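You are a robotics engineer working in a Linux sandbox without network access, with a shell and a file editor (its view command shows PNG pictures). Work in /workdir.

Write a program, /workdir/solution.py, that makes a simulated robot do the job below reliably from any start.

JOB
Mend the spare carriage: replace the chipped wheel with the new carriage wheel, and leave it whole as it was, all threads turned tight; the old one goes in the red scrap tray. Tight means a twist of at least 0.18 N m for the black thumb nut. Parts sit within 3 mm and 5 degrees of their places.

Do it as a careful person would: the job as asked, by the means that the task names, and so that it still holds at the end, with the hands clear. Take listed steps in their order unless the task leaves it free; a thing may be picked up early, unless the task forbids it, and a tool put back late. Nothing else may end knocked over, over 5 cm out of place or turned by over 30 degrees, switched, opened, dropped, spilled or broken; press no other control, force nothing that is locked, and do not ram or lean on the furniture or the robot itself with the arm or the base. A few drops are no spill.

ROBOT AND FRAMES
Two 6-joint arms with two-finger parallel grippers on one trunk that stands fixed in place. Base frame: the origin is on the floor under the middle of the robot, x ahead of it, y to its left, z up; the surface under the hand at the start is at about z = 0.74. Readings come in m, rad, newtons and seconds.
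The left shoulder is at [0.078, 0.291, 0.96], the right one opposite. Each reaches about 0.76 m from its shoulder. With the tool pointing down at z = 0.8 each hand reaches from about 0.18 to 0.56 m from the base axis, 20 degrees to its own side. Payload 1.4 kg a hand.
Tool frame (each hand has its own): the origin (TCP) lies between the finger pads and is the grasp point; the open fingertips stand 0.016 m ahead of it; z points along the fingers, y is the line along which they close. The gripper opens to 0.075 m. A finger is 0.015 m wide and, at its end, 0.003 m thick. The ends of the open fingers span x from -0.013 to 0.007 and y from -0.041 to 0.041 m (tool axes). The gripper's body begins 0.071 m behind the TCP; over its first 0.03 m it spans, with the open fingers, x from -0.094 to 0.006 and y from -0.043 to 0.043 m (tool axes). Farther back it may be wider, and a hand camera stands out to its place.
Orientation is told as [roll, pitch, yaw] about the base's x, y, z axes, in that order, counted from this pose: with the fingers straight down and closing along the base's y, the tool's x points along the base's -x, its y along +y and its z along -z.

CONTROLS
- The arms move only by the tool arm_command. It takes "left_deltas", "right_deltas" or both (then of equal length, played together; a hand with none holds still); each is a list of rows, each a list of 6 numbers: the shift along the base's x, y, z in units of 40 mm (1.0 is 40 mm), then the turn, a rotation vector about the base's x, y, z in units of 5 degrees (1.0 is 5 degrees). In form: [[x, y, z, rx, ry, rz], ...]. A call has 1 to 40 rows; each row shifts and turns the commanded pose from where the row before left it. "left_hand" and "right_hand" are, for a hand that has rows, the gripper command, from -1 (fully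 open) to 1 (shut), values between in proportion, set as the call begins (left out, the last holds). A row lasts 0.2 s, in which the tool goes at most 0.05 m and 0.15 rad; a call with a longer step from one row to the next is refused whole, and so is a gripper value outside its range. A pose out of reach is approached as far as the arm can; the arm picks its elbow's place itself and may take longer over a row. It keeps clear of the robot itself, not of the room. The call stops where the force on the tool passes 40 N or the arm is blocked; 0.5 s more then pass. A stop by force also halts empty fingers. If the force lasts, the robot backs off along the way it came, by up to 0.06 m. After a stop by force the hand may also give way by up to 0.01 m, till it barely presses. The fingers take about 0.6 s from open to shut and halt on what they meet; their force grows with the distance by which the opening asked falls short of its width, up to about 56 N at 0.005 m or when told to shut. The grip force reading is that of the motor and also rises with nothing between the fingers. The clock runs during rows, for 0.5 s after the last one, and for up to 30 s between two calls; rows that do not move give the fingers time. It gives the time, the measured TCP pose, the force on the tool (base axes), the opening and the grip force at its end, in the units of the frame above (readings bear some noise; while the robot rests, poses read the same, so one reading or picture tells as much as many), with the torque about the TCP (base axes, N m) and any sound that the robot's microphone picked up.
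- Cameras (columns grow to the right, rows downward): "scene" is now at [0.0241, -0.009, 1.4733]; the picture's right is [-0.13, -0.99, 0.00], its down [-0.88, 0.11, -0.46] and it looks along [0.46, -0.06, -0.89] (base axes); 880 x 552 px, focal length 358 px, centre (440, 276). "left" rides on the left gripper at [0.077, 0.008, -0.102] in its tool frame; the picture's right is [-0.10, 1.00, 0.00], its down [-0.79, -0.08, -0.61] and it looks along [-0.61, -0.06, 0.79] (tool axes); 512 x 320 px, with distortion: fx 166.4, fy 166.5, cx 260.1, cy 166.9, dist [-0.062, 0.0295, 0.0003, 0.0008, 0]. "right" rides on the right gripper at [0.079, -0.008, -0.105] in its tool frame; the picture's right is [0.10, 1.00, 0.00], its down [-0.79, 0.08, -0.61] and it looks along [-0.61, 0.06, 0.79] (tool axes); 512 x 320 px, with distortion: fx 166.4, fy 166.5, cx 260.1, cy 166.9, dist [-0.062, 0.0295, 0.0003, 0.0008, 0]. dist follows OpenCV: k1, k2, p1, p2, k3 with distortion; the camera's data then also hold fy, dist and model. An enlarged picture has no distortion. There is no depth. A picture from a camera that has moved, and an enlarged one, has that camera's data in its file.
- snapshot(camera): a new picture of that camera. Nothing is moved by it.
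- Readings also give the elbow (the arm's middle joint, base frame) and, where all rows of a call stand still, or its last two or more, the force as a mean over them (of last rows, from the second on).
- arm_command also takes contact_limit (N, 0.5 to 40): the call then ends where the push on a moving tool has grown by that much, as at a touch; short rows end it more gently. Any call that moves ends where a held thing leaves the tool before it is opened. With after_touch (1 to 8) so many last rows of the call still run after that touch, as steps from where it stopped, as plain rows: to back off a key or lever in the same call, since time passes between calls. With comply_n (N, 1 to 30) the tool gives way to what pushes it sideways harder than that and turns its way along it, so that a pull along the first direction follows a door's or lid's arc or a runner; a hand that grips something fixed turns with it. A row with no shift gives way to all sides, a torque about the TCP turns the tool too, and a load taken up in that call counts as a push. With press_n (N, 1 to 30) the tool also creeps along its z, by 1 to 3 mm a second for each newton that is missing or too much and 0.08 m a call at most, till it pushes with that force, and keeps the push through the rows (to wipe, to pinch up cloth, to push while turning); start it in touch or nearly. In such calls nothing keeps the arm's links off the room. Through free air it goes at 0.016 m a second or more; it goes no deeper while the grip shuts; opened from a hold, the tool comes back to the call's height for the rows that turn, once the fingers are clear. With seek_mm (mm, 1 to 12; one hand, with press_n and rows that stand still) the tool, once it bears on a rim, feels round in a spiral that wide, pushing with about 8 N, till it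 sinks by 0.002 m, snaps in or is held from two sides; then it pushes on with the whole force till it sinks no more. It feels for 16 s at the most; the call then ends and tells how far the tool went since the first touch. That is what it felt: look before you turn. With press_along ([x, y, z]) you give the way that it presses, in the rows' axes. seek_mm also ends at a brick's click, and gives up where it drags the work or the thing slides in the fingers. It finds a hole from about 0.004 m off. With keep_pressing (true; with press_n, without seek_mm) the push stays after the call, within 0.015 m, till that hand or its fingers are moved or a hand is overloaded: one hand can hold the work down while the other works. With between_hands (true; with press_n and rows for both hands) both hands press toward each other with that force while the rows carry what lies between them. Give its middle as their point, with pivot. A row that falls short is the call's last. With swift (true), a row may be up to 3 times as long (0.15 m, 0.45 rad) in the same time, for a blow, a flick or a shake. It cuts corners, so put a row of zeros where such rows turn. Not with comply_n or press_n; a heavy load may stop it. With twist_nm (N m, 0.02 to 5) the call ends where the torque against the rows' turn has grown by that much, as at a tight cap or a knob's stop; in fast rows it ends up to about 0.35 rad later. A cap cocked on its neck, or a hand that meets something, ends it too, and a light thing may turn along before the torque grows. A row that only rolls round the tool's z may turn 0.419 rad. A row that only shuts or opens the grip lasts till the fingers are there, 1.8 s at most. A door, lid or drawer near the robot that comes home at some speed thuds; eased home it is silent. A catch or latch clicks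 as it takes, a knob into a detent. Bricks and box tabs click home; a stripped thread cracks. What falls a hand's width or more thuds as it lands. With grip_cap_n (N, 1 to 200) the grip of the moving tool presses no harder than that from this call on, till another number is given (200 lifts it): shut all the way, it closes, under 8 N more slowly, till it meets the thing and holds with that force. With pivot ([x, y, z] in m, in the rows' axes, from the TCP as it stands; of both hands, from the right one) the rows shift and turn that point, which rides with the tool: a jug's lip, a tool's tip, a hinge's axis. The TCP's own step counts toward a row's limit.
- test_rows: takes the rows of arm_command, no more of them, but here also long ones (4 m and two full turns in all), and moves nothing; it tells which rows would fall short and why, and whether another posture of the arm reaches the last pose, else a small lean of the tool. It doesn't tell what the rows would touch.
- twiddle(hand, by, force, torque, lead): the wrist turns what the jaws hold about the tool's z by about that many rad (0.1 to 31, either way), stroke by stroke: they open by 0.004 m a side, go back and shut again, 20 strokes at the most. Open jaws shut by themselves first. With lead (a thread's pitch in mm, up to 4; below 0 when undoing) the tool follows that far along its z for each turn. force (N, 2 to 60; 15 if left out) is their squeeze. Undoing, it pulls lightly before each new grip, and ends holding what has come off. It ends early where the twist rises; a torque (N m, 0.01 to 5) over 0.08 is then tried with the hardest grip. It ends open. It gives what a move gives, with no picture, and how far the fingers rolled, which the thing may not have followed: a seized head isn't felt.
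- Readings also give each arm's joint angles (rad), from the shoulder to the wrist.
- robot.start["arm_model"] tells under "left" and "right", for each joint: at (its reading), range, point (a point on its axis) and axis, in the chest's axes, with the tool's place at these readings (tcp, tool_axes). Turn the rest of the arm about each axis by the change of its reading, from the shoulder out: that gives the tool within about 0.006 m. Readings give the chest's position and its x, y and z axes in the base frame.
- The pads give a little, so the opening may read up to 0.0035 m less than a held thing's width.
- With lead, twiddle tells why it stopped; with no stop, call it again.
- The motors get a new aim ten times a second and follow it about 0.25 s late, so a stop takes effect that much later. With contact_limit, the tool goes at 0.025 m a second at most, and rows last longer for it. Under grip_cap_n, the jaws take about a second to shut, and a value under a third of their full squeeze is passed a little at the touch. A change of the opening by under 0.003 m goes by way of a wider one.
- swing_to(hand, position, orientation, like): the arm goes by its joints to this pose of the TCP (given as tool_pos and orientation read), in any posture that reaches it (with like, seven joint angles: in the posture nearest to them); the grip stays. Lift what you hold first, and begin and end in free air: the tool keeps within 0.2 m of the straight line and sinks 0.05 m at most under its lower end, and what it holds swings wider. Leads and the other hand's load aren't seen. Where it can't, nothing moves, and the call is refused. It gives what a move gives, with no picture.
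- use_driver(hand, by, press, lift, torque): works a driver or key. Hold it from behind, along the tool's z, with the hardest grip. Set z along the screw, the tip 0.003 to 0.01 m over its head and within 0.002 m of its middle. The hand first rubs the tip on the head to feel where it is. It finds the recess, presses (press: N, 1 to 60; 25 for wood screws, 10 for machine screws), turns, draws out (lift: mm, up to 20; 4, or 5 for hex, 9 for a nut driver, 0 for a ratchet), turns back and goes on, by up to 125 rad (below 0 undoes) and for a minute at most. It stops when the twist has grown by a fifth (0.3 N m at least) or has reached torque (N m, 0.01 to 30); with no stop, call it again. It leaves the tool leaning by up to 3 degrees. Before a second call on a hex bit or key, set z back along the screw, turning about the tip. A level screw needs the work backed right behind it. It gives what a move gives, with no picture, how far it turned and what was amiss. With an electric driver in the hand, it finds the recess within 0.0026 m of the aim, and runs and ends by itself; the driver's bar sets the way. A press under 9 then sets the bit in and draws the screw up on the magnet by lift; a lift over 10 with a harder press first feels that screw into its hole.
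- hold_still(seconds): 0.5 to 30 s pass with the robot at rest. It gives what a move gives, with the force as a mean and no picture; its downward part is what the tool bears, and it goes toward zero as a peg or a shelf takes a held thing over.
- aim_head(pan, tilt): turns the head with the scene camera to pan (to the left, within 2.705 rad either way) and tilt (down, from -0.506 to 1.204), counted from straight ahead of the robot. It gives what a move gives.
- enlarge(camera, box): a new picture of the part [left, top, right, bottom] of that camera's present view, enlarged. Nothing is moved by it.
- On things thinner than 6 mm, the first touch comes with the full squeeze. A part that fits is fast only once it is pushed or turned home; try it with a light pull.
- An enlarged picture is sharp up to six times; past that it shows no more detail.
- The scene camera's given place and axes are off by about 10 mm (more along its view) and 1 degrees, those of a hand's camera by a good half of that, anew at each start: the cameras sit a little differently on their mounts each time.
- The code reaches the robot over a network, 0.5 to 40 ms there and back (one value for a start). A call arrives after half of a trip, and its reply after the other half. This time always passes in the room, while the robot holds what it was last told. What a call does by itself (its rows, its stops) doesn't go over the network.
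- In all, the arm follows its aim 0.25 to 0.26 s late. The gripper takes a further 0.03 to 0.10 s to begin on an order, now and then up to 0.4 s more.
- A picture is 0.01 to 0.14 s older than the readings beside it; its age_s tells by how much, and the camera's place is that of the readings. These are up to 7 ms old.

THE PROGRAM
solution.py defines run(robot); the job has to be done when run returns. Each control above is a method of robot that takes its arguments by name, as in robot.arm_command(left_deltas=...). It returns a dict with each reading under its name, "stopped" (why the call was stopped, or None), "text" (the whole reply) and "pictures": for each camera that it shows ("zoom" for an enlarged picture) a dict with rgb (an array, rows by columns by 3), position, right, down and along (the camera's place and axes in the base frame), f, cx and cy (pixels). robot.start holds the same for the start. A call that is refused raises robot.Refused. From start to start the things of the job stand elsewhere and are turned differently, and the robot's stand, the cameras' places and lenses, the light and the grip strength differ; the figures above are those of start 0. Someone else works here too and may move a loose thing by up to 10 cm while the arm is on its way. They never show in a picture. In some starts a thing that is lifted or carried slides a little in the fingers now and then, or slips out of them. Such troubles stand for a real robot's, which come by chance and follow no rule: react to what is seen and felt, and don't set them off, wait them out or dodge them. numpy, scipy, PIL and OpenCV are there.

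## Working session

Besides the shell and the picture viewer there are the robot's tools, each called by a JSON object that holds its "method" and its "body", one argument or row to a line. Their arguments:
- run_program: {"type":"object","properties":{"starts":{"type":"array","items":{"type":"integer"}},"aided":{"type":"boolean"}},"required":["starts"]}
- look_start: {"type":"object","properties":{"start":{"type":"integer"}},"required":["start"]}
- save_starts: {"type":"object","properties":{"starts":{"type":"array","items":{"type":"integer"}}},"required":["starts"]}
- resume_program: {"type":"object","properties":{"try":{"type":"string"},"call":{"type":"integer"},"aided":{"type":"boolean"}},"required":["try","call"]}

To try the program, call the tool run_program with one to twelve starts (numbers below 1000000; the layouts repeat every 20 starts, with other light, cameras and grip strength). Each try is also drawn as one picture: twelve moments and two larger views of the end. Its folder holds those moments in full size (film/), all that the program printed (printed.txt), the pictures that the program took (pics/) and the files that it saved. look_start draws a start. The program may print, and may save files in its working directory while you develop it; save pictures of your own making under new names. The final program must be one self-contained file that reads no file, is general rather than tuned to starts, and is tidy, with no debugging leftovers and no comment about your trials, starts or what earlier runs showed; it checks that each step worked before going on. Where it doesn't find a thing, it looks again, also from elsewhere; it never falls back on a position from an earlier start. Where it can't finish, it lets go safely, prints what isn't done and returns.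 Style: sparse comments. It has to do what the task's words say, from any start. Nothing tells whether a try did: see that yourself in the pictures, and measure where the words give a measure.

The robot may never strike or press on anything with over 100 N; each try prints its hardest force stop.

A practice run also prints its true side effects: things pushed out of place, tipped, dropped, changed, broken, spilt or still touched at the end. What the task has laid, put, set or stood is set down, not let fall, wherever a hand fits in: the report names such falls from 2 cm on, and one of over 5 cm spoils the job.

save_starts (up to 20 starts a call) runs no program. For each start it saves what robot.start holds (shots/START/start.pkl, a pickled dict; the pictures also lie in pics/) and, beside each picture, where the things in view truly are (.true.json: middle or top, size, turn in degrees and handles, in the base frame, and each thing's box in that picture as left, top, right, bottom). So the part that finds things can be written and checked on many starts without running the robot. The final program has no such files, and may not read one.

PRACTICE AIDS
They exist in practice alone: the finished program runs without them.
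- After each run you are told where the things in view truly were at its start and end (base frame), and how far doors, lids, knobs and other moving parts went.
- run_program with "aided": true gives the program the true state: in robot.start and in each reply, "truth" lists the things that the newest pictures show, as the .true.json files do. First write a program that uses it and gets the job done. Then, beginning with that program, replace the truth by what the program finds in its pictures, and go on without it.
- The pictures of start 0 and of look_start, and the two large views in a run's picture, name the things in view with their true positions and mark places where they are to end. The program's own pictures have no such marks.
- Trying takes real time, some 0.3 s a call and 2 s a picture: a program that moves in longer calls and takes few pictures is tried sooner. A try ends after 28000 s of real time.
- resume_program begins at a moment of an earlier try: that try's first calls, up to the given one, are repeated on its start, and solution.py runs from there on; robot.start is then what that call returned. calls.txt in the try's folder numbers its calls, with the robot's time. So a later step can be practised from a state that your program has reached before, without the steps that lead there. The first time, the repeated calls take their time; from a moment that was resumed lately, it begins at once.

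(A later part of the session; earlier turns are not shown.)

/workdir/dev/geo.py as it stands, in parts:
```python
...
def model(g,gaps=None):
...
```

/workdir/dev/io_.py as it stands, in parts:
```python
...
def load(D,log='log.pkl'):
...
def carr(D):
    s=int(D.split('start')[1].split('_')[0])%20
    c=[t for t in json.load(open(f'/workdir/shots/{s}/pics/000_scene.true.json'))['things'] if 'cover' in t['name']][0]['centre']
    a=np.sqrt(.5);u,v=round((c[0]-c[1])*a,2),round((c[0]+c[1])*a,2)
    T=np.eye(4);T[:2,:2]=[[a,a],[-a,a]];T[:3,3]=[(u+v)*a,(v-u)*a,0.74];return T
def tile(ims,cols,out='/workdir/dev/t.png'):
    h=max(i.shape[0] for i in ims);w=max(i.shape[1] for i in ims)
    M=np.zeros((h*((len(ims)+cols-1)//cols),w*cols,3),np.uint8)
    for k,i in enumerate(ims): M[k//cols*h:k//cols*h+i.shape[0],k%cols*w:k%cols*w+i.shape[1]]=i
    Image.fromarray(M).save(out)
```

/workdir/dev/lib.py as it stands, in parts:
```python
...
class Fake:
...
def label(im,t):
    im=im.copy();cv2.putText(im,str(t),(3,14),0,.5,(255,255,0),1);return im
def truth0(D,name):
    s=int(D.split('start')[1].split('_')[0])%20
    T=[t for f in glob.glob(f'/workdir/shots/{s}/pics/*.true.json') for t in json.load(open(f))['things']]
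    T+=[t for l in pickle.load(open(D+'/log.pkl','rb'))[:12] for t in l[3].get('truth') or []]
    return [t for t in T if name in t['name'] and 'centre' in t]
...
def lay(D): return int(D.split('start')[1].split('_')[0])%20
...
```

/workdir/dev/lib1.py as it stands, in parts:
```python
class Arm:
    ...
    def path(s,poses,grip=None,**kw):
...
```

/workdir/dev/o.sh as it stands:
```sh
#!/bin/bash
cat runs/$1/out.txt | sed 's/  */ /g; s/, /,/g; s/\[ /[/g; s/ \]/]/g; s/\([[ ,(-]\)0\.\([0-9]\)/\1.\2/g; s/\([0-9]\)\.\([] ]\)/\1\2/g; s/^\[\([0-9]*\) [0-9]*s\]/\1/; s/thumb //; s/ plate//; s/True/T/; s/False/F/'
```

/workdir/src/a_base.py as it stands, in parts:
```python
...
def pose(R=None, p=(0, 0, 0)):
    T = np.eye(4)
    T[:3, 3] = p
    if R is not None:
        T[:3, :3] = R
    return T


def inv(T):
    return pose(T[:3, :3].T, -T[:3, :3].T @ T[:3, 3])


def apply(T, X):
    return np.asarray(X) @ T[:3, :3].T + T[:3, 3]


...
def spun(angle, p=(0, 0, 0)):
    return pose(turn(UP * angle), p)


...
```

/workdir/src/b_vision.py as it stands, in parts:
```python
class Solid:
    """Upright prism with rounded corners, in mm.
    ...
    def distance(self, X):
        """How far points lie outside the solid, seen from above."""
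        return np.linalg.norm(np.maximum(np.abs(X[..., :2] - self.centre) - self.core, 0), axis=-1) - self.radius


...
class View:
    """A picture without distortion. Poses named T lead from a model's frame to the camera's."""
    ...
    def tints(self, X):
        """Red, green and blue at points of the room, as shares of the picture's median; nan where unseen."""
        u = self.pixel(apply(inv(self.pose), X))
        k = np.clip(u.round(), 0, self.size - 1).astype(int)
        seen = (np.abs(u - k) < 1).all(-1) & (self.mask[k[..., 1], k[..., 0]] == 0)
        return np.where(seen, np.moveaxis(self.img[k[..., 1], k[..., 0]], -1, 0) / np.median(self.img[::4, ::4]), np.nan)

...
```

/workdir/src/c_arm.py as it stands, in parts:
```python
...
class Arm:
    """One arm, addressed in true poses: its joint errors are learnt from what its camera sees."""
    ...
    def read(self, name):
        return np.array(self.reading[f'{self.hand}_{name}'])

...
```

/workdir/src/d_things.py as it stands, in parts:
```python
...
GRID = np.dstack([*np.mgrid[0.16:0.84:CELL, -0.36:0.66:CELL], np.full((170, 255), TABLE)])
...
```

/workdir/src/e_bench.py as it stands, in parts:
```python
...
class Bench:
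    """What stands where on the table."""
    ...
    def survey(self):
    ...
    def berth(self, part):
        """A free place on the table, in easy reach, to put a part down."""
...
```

```bash
cd /workdir && for s in 13 0; do bash dev/o.sh 015_start$s | tail -n +5 | cut -d' ' -f2- | cut -c1-150 | tr '\n' ' ' | sed 's/q2/\nq2/g' | awk 'NR==1{print;next}{printf "%s%s",$0,(NR%2?"\n":" | ")}'; done
```

```text
q2 1.0 [-18 16 -13] look .94 [-2.4 -1.2 .8 -.2 2.5 -.1]  | q2 1.0 [-18 15 -13] look .93 [-2.4 -1.1 .7 -.3 1.8 -0] 
q2 .9 [-18 21 -13] look .94 [-2.4 -.6 .2 -.4 2.8 -.2]  | q2 .9 [-20 24 -16] look .95 [-2.4 -.6 -.1 .2 3.7 .6] 
q2 .8 [-21 22 -10] look .96 [-2.9 .4 -.3 .2 3.5 -1.5]  | q2 .8 [-20 20 -9] look .96 [-2.9 .3 -.5 .2 3 -1.5] 
q2 .72 [-17 14 -10] look .96 [-3.9 .5 -1.1 .5 3.2 -.9]  | q2 .72 [-15 10 -7] look .97 [-3.8 .4 -1.4 1.3 2.2 -.9] 
q2 .65 [-18 22 -13] look .96 [-3.4 .7 .6 -1.6 -.9 .2]  | q2 .65 [-18 16 -12] look .96 [-5.2 1.5 -1.9 1.5 3.6 .6] 
q2 .58 [-12 9 -5] look .97 [-4.5 1.1 .8 -3.5 -1.4 -2]  | q2 .58 [-11 4 -2] look .96 [-6.9 3 -3.4 1.7 2.6 -.4] 
q2 .52 [12 2 8] look .96 [-1.3 -1.1 9.3 -11.8 -16.9 -1.8]  | q2 .52 [16 -5 8] look .95 [-10.3 5.2 -4.8 3.1 1.1 1.4] 
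q2 .46 [18 -6 13] look .94 [-4.2 .7 6.3 -11.3 -17.8 -.8]  | q2 .46 [15 -17 10] look .94 [-15.1 8.7 -8 1.6 1.4 2.1] 
q2 .4 [55 -39 39] look .79 [-.6 -2.3 16.5 -9 -24.5 -4.5]  | q2 .4 [53 -60 37] look .54 [-18.6 9.5 -9.9 64.9 63.2 16.3] TEXT arm_command ['stopped in row 2 (left hand): the arm was blocked; the commanded pose is now the measured one'] stopped in row 2 (left hand): the a UPSET stopped in row 2 (left hand): the arm was blocked; the commanded pose is now the measured one 
q2 .6 [0 0 0] look .37 [-20.2 -4.1 -40.6 87.9 103.6 -5.5]  | q2 .6 [25 -25 24] look .97 [-8.3 .9 -2.8 2.1 .9 -4.4] 
q2 .9 [50 -28 23] look .94 [-19.3 8.4 -21.8 45.8 56.8 -5.6]  | q2 .9 [40 -4 15] look .94 [-4.4 -1.8 0 1.6 .1 -3.1] 

q2 1.0 [-21 23 -16] look .98 [-1.3 -.7 -.8 -.2 4.9 .7]  | q2 1.0 [-17 14 -10] look .98 [-1.7 -.8 -1 1.2 4.7 0] 
q2 .9 [-12 6 -7] look .99 [-1.3 -.3 -1.1 1.3 4.5 0]  | q2 .9 [-10 3 -6] look .98 [-1.5 -.1 -1.3 1.4 5.2 -.4] 
q2 .8 [-21 23 -18] look .98 [-1.7 .1 -1.3 2.3 4.4 2.5]  | q2 .8 [-20 21 -17] look .98 [-1.7 .1 -1.4 1.9 4 2] 
q2 .72 [-12 12 -9] look .98 [-2.7 .3 -2.3 1.6 3.5 1.2]  | q2 .72 [-12 12 -9] look .98 [-2.7 .3 -2.2 1.5 3.2 .8] 
q2 .65 [-19 18 -13] look .98 [-3.2 1 -2.3 1.7 3.2 1.1]  | q2 .65 [-17 16 -11] look .98 [-3.2 1 -2.4 1.3 2.5 .7] 
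q2 .58 [-13 15 -57] look .98 [-3.8 1.1 -4.2 -.5 1 3.5]  | q2 .58 [-12 14 -55] look .97 [-3.1 .7 -3.6 -1.9 -.2 2.3] 
q2 .52 [-13 17 -124] look .99 [-4.6 2 -4.4 -2.6 -1.8 2.8]  | q2 .52 [-11 14 -123] look .98 [-4.7 2.2 -4.3 -2.6 -2.6 2.3] 
q2 .46 [-4 -1 -196] look .98 [-9.4 6 -8.4 3.3 3.9 1.2]  | q2 .46 [2 5 -188] look .98 [-7.1 4.1 -6.6 -1.9 -3.1 .2] 
q2 .4 [-16 92 -268] look .98 [-9 3 -6.5 -5.3 -5.6 -2.2]  | q2 .4 [-13 86 -265] look .98 [-8.5 3.8 -6.6 -5 -5.2 .5] 
q2 .6 [43 -26 -46] look .58 [5.5 -7.7 18.2 -54 -69.5 -.4]  | q2 .6 [30 -28 -42] look .98 [-4.7 -.8 -4.4 .1 -.7 -3.9] 
q2 .9 [27 -26 21] look .98 [5 -8.5 11.3 -26.1 -34.9 -3.8]  | q2 .9 [30 -25 19] look .98 [-3.5 -2.1 -2.5 4.5 4.8 -4.1] 
```

```bash
cd /workdir && cat dev/b8.py; python3 - <<'E'
exec(open('dev/lib.py').read())
for s in range(20):
    T=[t for f in glob.glob(f'/workdir/shots/{s}/pics/*.true.json') for t in json.load(open(f))['things'] if 'leaf' in t['name']]
    print(s,T and (T[0]['centre'][:2],T[0]['yaw']),end='; ')
E
```

```text
exec(open('dev/lib.py').read())
import time
ims=[]
for D in sorted(glob.glob('runs/009_*')+glob.glob('runs/01[01]*'))[int(sys.argv[1])::2]:
    p=[p for p in load(D) if p['cam']=='scene' and p['name']=='enlarge'][0]
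    v=View(p['pic']);R=Fake(D);A=Arm(R,'left');B=Bench(R,A);B.views=lambda:iter([v]);B.survey();P=Planner(A,B);c=B.carriage
    im=np.nan_to_num(np.dstack(v.tints(GRID)))*120;im[...,1]+=40*(B.room>0);im=np.clip(im,0,255).astype(np.uint8).copy()
    def desc(part,place,hold):
        cost,T=P.tool_at(part,place,hold);return '%.1f/%.0f'%(heading(-T[:,0]@spun(P.outward(place))),cost*1000)
    def lean(h): return '%.2f'%np.arctan2(-h[0,2],-h[2,2])
    out=[D[9:]];t0=time.time()
    for part in c.nuts+c.collars+[c.cover]:
        b=B.berth(part);h=P.hold_between(part,part.pose,b)
        out+=[lean(h),desc(part,part.pose,h),desc(part,b,h),'|']
        part.pose=b;part.seated=False
        im[part.model[0].distance(apply(inv(b),GRID))<0]=(255,255,0)
    old=c.wheels[0];h=P.hold_between(old,old.pose);out+=['old',lean(h),desc(old,old.pose,h)];t1=time.time()
    T=P.tool_in_tray(old,h);t2=time.time()
    out+=['tray fall %.0f tilt %.0f lean %.2f bend %.2f j6 %.1f'%((apply(T@h,UP*.007)[2]-B.tray.pose[2,3]-.011)*1000,np.degrees(tilt(T@h)),np.pi-tilt(T),A.bend(T),A.joints_for(T,A.zero)[5]) if T is not None else 'NOTRAY']
    seat=old.pose;old.pose=B.tray.pose
    h=P.hold_between(B.spare,B.spare.pose,seat);out+=['new',lean(h),desc(B.spare,B.spare.pose,h),desc(B.spare,seat,h),'t %.1f %.1f %.1f'%(t1-t0,t2-t1,time.time()-t2)]
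    print(' '.join(out).replace('-0.0/0','_').replace('0.0/0','_').replace('0.','.'))
    ims.append(label(cv2.resize(im[::-1,::-1],None,fx=1.4,fy=1.4),D[9:]))
tile(ims,5,f'dev/t{sys.argv[1]}.png')
0 ([0.629, 0.36], -33.0); 1 []; 2 []; 3 []; 4 ([0.591, 0.393], -61.0); 5 ([0.581, 0.318], -36.0); 6 []; 7 []; 8 []; 9 ([0.604, 0.328], -50.0); 10 ([0.691, 0.302], -37.0); 11 []; 12 []; 13 []; 14 []; 15 []; 16 []; 17 []; 18 ([0.68, 0.414], -33.0); 19 ([0.675, 0.351], -50.0); 
```

```bash
cd /workdir && cat > dev/c13.py <<'E'
exec(open('dev/lib.py').read())
def benches():
    seen={}
    for D in sorted(glob.glob('runs/009_*')+glob.glob('runs/01[0-36-9]_*')+glob.glob('runs/0[2-9]*')): seen[lay(D)]=D
    for s,D in sorted(seen.items()):
        f=f'/tmp/scene_{os.path.basename(D)}.pkl'
        if not os.path.exists(f): pickle.dump([p for p in load(D) if p['cam']=='scene' and p['name']=='enlarge'][0],open(f,'wb'))
        p=pickle.load(open(f,'rb'))
        v=View(p['pic']);R=Fake(D);A=Arm(R,'left');B=Bench(R,A);B.views=lambda:iter([v]);B.survey()
        yield s,D,v,A,B
if __name__=='__main__':
  ims=[]
  for s,D,v,A,B in benches():
    im=np.nan_to_num(np.dstack(v.tints(GRID)))*120;im[...,1]+=40*(B.room>0);im=np.clip(im,0,255).astype(np.uint8).copy();c=B.carriage
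    for part in c.nuts+c.collars+[c.cover]:
        b=B.berth(part);part.pose=b;part.seated=False
        im[part.model[0].distance(apply(inv(b),GRID))<0]=(255,255,0)
    t=truth0(D,'leaflet')
    if t:
        Lf=c.pose@inv(carr(D))@spun(np.radians(t[0]['yaw']),t[0]['centre'])
        im[np.abs(Solid(0,0,210,96,1,0,1).distance(apply(inv(Lf),GRID))-.002)<.002]=(255,0,0)
    ims.append(label(cv2.resize(im[::-1,::-1],None,fx=1.3,fy=1.3),s))
  tile(ims,5)
E
python3 dev/c13.py
```

```text
(no output)
```

View /workdir/dev/t.png

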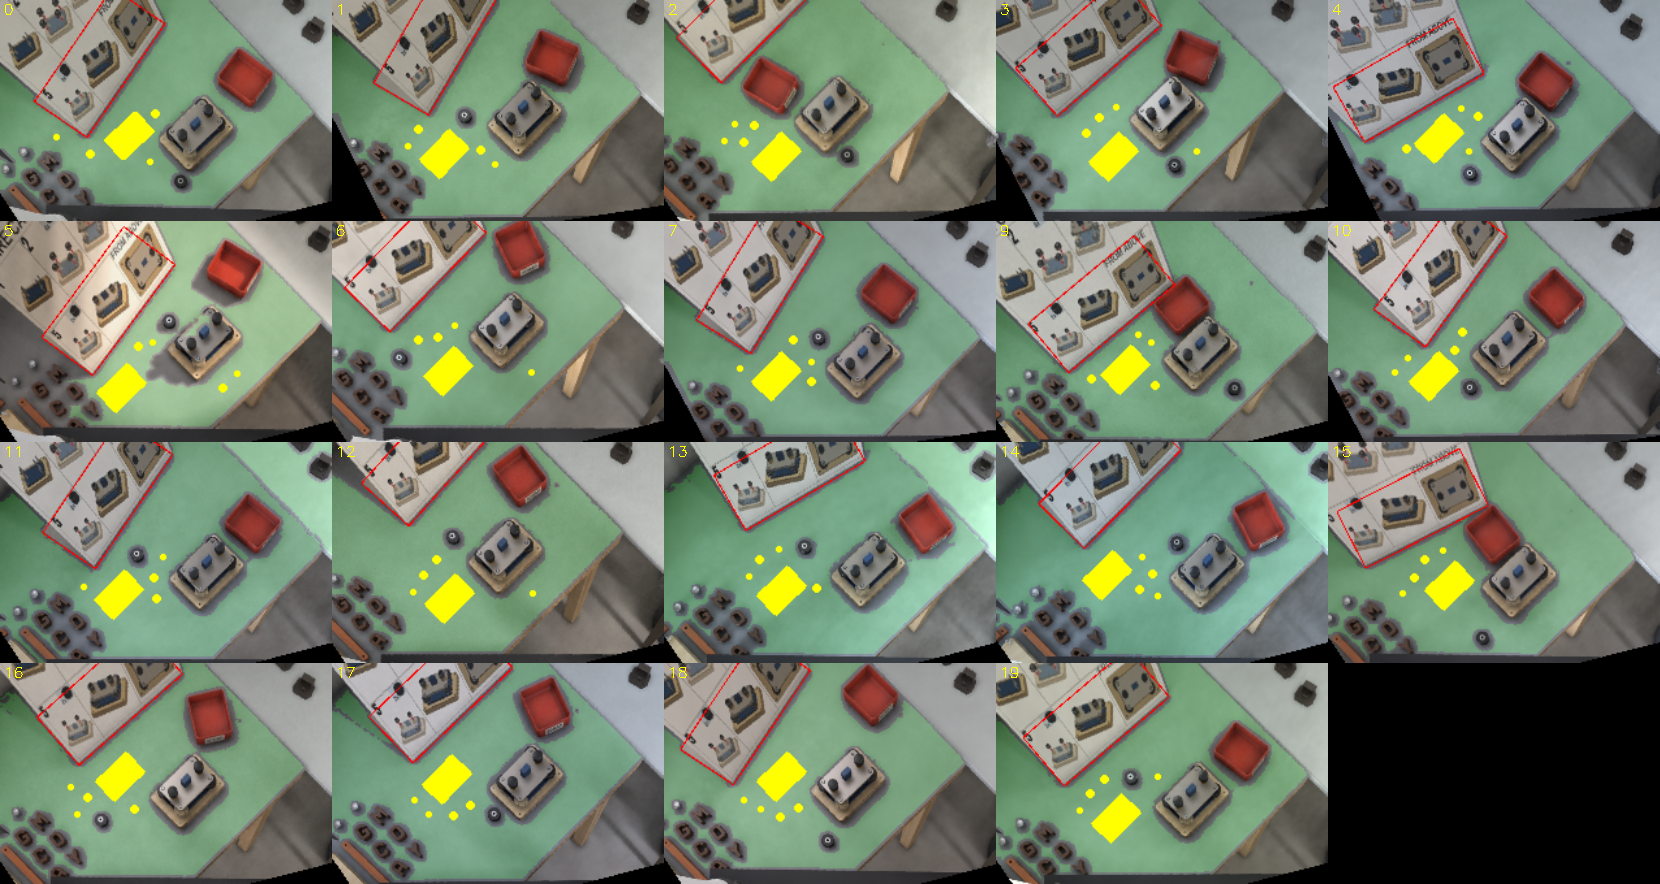

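```bash
cd /workdir && cat > dev/c14.py <<'E'
exec(open('dev/lib.py').read())
for D in sys.argv[1:]:
    D='runs/'+D;L=pickle.load(open(D+'/log.pkl','rb'));O=open(D+'/out.txt').read().split('\n');C=carr(D)
    for l in O:
        if '  tight' in l:
            k=int(l.split()[0][1:]);m=len(l.split('[')[2].split());s=[]
            for n,name,kw,e,last in L[k-m-9:k+2]:
                p=np.array(last['left_tool_pos']);T=[t for t in e.get('truth') or [] if 'nut' in t['name']]
                t=min(T,key=lambda t:np.linalg.norm(p-t['centre']))
                x=f"{t['yaw']:.0f}"+('T' if 'twist_nm' in kw else '')+(f":{last['left_wrist_torque'][2]*100:.0f}" if last['left_gripper_width']<.03 else '')
                if not s or s[-1]!=x: s.append(x)
            print(D[-7:],t['centre'][2],' '.join(s))
E
python3 dev/c14.py 013_start{5,14,17,11,12,9,19}
```

```text
_start5 0.81 -42 -42:5 -107T:-3 -107 -107:3 -107:12 -109:24 -111:29 -113:27 -115:33 -118:34 -119:45 -119:-2 -119
_start5 0.81 130 130:2 -38T:-5 -38 -38:1 -39:12 -41:20 -43:20 -45:19 -47:25 -49:33 -51:43 -51:-3 -51
start14 0.81 30:1 -86T:8 -86 -86:3 -107T:-4 -107 -107:-1 -108:24 -109:22 -112:25 -113:23 -116:30 -118:33 -120:34 -122:49 -122:-4 -122
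start14 0.81 -68T:12 -68 -68:1 -74T:-3 -74 -74:3 -74:20 -76:32 -78:26 -80:30 -83:36 -84:32 -86:35 -89:44 -89:0 -89
start17 0.81 89T:0 89 89:-2 -24T:2 -24 -24:-3 -108T:-8 -108 -108:-5 -109:12 -111:26 -113:30 -115:27 -117:31 -119:33 -121:45 -121:-7 -121
start17 0.81 -61 -61:-3 130T:1 130 129:-1 -41T:16 -41 -41:5 -42:15 -44:20 -46:20 -48:28 -50:25 -52:31 -54:38 -56:40 -58:40 -60:47 -60:5 -60
start11 0.81 -30 -30:-3 -104T:-3 -104 -104:-1 -105:13 -107:35 -108:25 -110:27 -112:36 -115:46 -115:-5 -115
start11 0.81 -115 -115:7 -118T:-6 -119 -119:7 -119:37 -120:47 -120:5 -120
start11 0.81 -57:-2 132T:2 131 131:-2 -40T:20 -40 -40:6 -41:9 -43:16 -45:22 -47:19 -49:19 -51:23 -53:30 -55:31 -57:37 -59:37 -61:41 -63:47 -63:2 -63
start12 0.81 -47:3 141T:5 141 141:4 -30T:-3 -30 -30:-1 -31:27 -33:21 -35:27 -37:38 -39:33 -41:35 -43:47 -43:-3 -43
start12 0.81 -34 -35:5 -45T:-3 -45 -45:-2 -45:4 -45:22 -47:30 -48:30 -50:38 -52:35 -54:40 -55:40 -57:49 -57:1 -57
_start9 0.81 -28:-1 -57T:-6 -57 -57:4 -57:18 -59:24 -62:26 -63:30 -66:32 -67:35 -69:44 -69:2 -69
_start9 0.81 131 131:-1 -40T:19 -40 -40:5 -41:16 -43:20 -45:21 -47:26 -49:35 -51:36 -53:37 -55:42 -57:43 -57:-1 -57
start19 0.81 -31 -31:-3 -36T:-4 -36 -36:2 -37:18 -39:22 -41:24 -43:27 -45:27 -47:35 -49:36 -51:50 -51:0 -51
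start19 0.81 -59:-2 131T:5 131 130:3 -41T:4 -41 -41:0 -42:18 -44:19 -46:20 -48:28 -50:28 -52:29 -54:41 -56:38 -58:53 -58:0 -58
```

```bash
cd /workdir && bash dev/o.sh 013_start9 | awk '$1>=255 && $1<=288'; bash dev/o.sh 013_start16 | awk '$1>=440 && $1<=468'; python3 - <<'E'
exec(open('dev/lib.py').read())
for D,a,b,nm in (('013_start9',260,286,'collar'),('013_start16',445,462,'nut')):
    L=pickle.load(open(f'runs/{D}/log.pkl','rb'))
    for n,name,kw,e,last in L[a-1:b]:
        p=np.array(last['left_tool_pos']);T=[t for t in e.get('truth') or [] if nm in t['name']]
        if name!='enlarge' and T:
            t=min(T,key=lambda t:np.linalg.norm(p-t['centre']))
            print(n,len(kw['left_deltas']),(apply(inv(carr(D)),t['centre'])*1000).round().astype(int),t['tilt'],np.round(last['left_contact_force']).astype(int),end='; ')
    print()
E
```

```text
255 gripped .0203
258 look .97 [-.5 .6 1.1 -.9 .3 -1.3]
259 fit collar 1.0 [.1 -0 .1 .2 .7 -0] T
259 in hand err [.7 .6 .5] tilt 0
264 in [-.6 -.7 8.9] [1 -.2 7.5]
267 in [.1 -.7 8.8] [.9 -1.3 6.6]
270 in [.6 -1.8 8.9] [-2.5 2.1 3.2]
270 UPSET the collar does not go on
273 look .96 [-1 -1 -.9 -.1 .7 -3]
274 fit collar 1.0 [.1 -.1 -.1 .1 .7 -0] T
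274 in hand err [.3 .9 -.1] tilt 1
279 in [.5 .1 7.6] [-.9 -.6 7.2]
281 in [.1 -.4 -1.9] [3.4 -2.4 -.4]
283 in [.6 -.4 1.2] [1.2 -.6 1.5]
287 fit collar .93 [-.4 -.2 .3 -.8 0 -.4] T
288 look .96 [1 .4 .6 1.4 -1 .7]
288 at collar T [458.1 -8 793.6] err [0 .7 1.1] tilt 0
288 STEP fit a collar
440 gripped .0259
443 look .97 [.6 -.4 1 -2.7 -.5 2.4]
444 fit nut 1.0 [-.2 0 -.1 -.1 -.1 -0] T
444 in hand err [.8 .6 .1] tilt 1
449 in [0 .1 4.6] [.9 .8 5.5]
452 in [0 .1 4.5] [-.3 .5 8.9]
455 in [.1 .1 4.6] [-3.2 2.2 3.5]
455 UPSET the nut does not go on
458 look .97 [.1 .2 -.2 .3 -.3 .6]
459 fit nut 1.0 [.2 -.2 -4 -.1 -0 -0] T
459 in hand err [1 .3 -0] tilt 0
461 in [.4 .1 .7] [.9 .9 2.4]
463 started 7.5 [-1.1 .7 8.5] .0258
467 fit nut .74 [2.2 1.7 9.4 .1 .2 .3] T
468 look .95 [-1.6 -1.7 -1 .6 -9.1 -.3]
468 at nut F [401.1 116 810.3] err [.6 1.4 .6] tilt 0
260 10 [50 -1 83] 1 [1 0 0]; 261 10 [50 -1 84] 1 [ 2 -1 -1]; 262 10 [49 -2 82] 1 [ 2 -1  0]; 263 5 [51 -2 74] 1 [1 0 8]; 264 1 [51 -2 74] 1 [1 0 8]; 265 31 [49 -2 74] 1 [-1 -1  2]; 266 3 [51 -2 74] 1 [0 1 4]; 267 1 [51 -2 74] 1 [ 1 -1  7]; 268 31 [50 -3 74] 0 [1 0 2]; 269 3 [52 -2 74] 1 [-2  1  5]; 270 1 [52 -2 74] 1 [-2  2  3]; 271 6 [ 52  -2 105] 0 [ 0  0 -1]; 272 4 [51 -2 94] 1 [1 0 0]; 275 10 [51 -1 88] 1 [ 1 -1  0]; 276 10 [51 -1 87] 1 [ 0  0 -1]; 277 10 [49 -2 83] 1 [-1  0 -1]; 278 5 [51 -2 74] 1 [0 0 4]; 279 1 [51 -2 74] 1 [-1 -1  7]; 280 31 [49  0 63] 1 [-1  0 -1]; 281 2 [50  0 63] 1 [ 3 -2  0]; 282 3 [51  0 58] 1 [ 1 -1  1]; 283 1 [51  0 58] 1 [ 1 -1  2]; 284 1 [51  0 58] 1 [-1  1  0]; 285 3 [51  0 57] 0 [0 1 0]; 286 5 [51  0 57] 0 [-2  2 -1]; 
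445 10 [-51  -1  90] 1 [-2  0 -1]; 446 10 [-51  -1  90] 1 [-2  0  0]; 447 10 [-51  -2  88] 0 [-1  1  0]; 448 5 [-50   0  78] 0 [0 1 5]; 449 1 [-50   0  78] 0 [1 1 6]; 450 31 [-50   0  78] 0 [-1  0  2]; 451 3 [-50   0  78] 0 [1 0 6]; 452 1 [-50   0  78] 0 [0 0 9]; 453 31 [-50   0  78] 0 [-1  1  2]; 454 2 [-50   0  78] 0 [-2  2  2]; 455 1 [-50   0  78] 0 [-3  2  4]; 456 6 [-50   0 111] 0 [ 0 -1 -1]; 457 4 [-50   0  97] 0 [0 1 0]; 460 10 [-50  -2  92] 0 [0 0 0]; 461 4 [-50   0  78] 0 [1 1 2]; 462 14 [-50   0  78] 0 [-2  0  1]; 
```

```bash
cd /workdir && cat > dev/c15.py <<'E'
exec(open('dev/lib.py').read())
import re,collections
E=collections.defaultdict(list)
for D in sorted(glob.glob(f'runs/{sys.argv[1]}_*')):
    O=open(D+'/out.txt').read().split('\n');R=spun(np.pi/4)[:3,:3];h=[];s=[]
    for i,l in enumerate(O):
        if ' err [' in l:
            e=R@np.array(l.split(' err [')[1].split(']')[0].split(),float)
            if np.linalg.norm(e)>4: continue
            if 'in hand' in l and ' look ' in O[i-2]: E['held '+O[i-1].split('fit ')[1][:5]].append(e);h.append(e)
            elif ' look ' in O[i-1] and 'True' in l: E['seat '+l.split(' at ')[1][:5]].append(e);s.append(e)
    if h: print(D[-7:],np.mean(h,0),np.std(h,0),np.mean(s,0))
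for k,v in sorted(E.items()): print(k,len(v),np.mean(v,0),np.std(v,0))
E
python3 dev/c15.py '01[23]'
```

```text
start15 [ 0.49 -0.52  0.36] [0.42 0.37 0.44] nan
_start2 [0.58 0.3  0.28] [0.43 0.54 0.51] nan
_start5 [-0.18  0.65  0.25] [0.4  0.46 0.44] nan
_start0 [-0.24  0.22  0.44] [0.44 0.43 0.42] [ 0.01 -0.    0.66]
start11 [ 0.14 -0.03  0.24] [0.41 0.24 0.37] [-0.03 -0.27  0.82]
start12 [-0.11  0.43  0.2 ] [0.22 0.42 0.3 ] [0.1  0.04 0.55]
start13 [0.37 0.55 0.05] [0.33 0.48 0.44] [ 0.36 -0.09  0.28]
start14 [0.45 0.39 0.09] [0.49 0.37 0.42] [ 0.31 -0.06  0.59]
start16 [-0.    0.72  0.23] [0.59 0.29 0.63] [ 0.1  -0.02  0.51]
start17 [0.44 0.58 0.13] [0.41 0.38 0.44] [0.38 0.19 0.32]
start19 [-0.06  0.24  0.03] [0.38 0.31 0.47] [-0.08  0.01  0.47]
_start5 [0.11 0.39 0.32] [0.49 0.43 0.31] [ 0.16 -0.01  0.51]
_start9 [-0.02  0.53  0.39] [0.38 0.68 0.42] [0.06 0.06 0.58]
held colla 28 [0.19 0.51 0.09] [0.43 0.51 0.3 ]
held cover 11 [ 0.06  0.24 -0.17] [0.49 0.42 0.61]
held new w 13 [-0.15 -0.21  0.47] [0.31 0.28 0.29]
held thumb 36 [0.17 0.53 0.37] [0.57 0.44 0.45]
seat chipp 11 [-0.16 -0.31  0.41] [0.35 0.23 0.23]
seat colla 44 [0.24 0.09 0.55] [0.45 0.48 0.31]
seat cover 21 [ 0.27  0.14 -0.02] [0.31 0.36 0.3 ]
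seat new w 10 [-0.09 -0.54  0.59] [0.16 0.25 0.26]
seat thumb 51 [ 0.14 -0.08  0.79] [0.45 0.35 0.51]
numpy/_core/fromnumeric.py:3860: RuntimeWarning: Mean of empty slice.
  return _methods._mean(a, axis=axis, dtype=dtype,
numpy/_core/_methods.py:144: RuntimeWarning: invalid value encountered in scalar divide
  ret = ret.dtype.type(ret / rcount)
```

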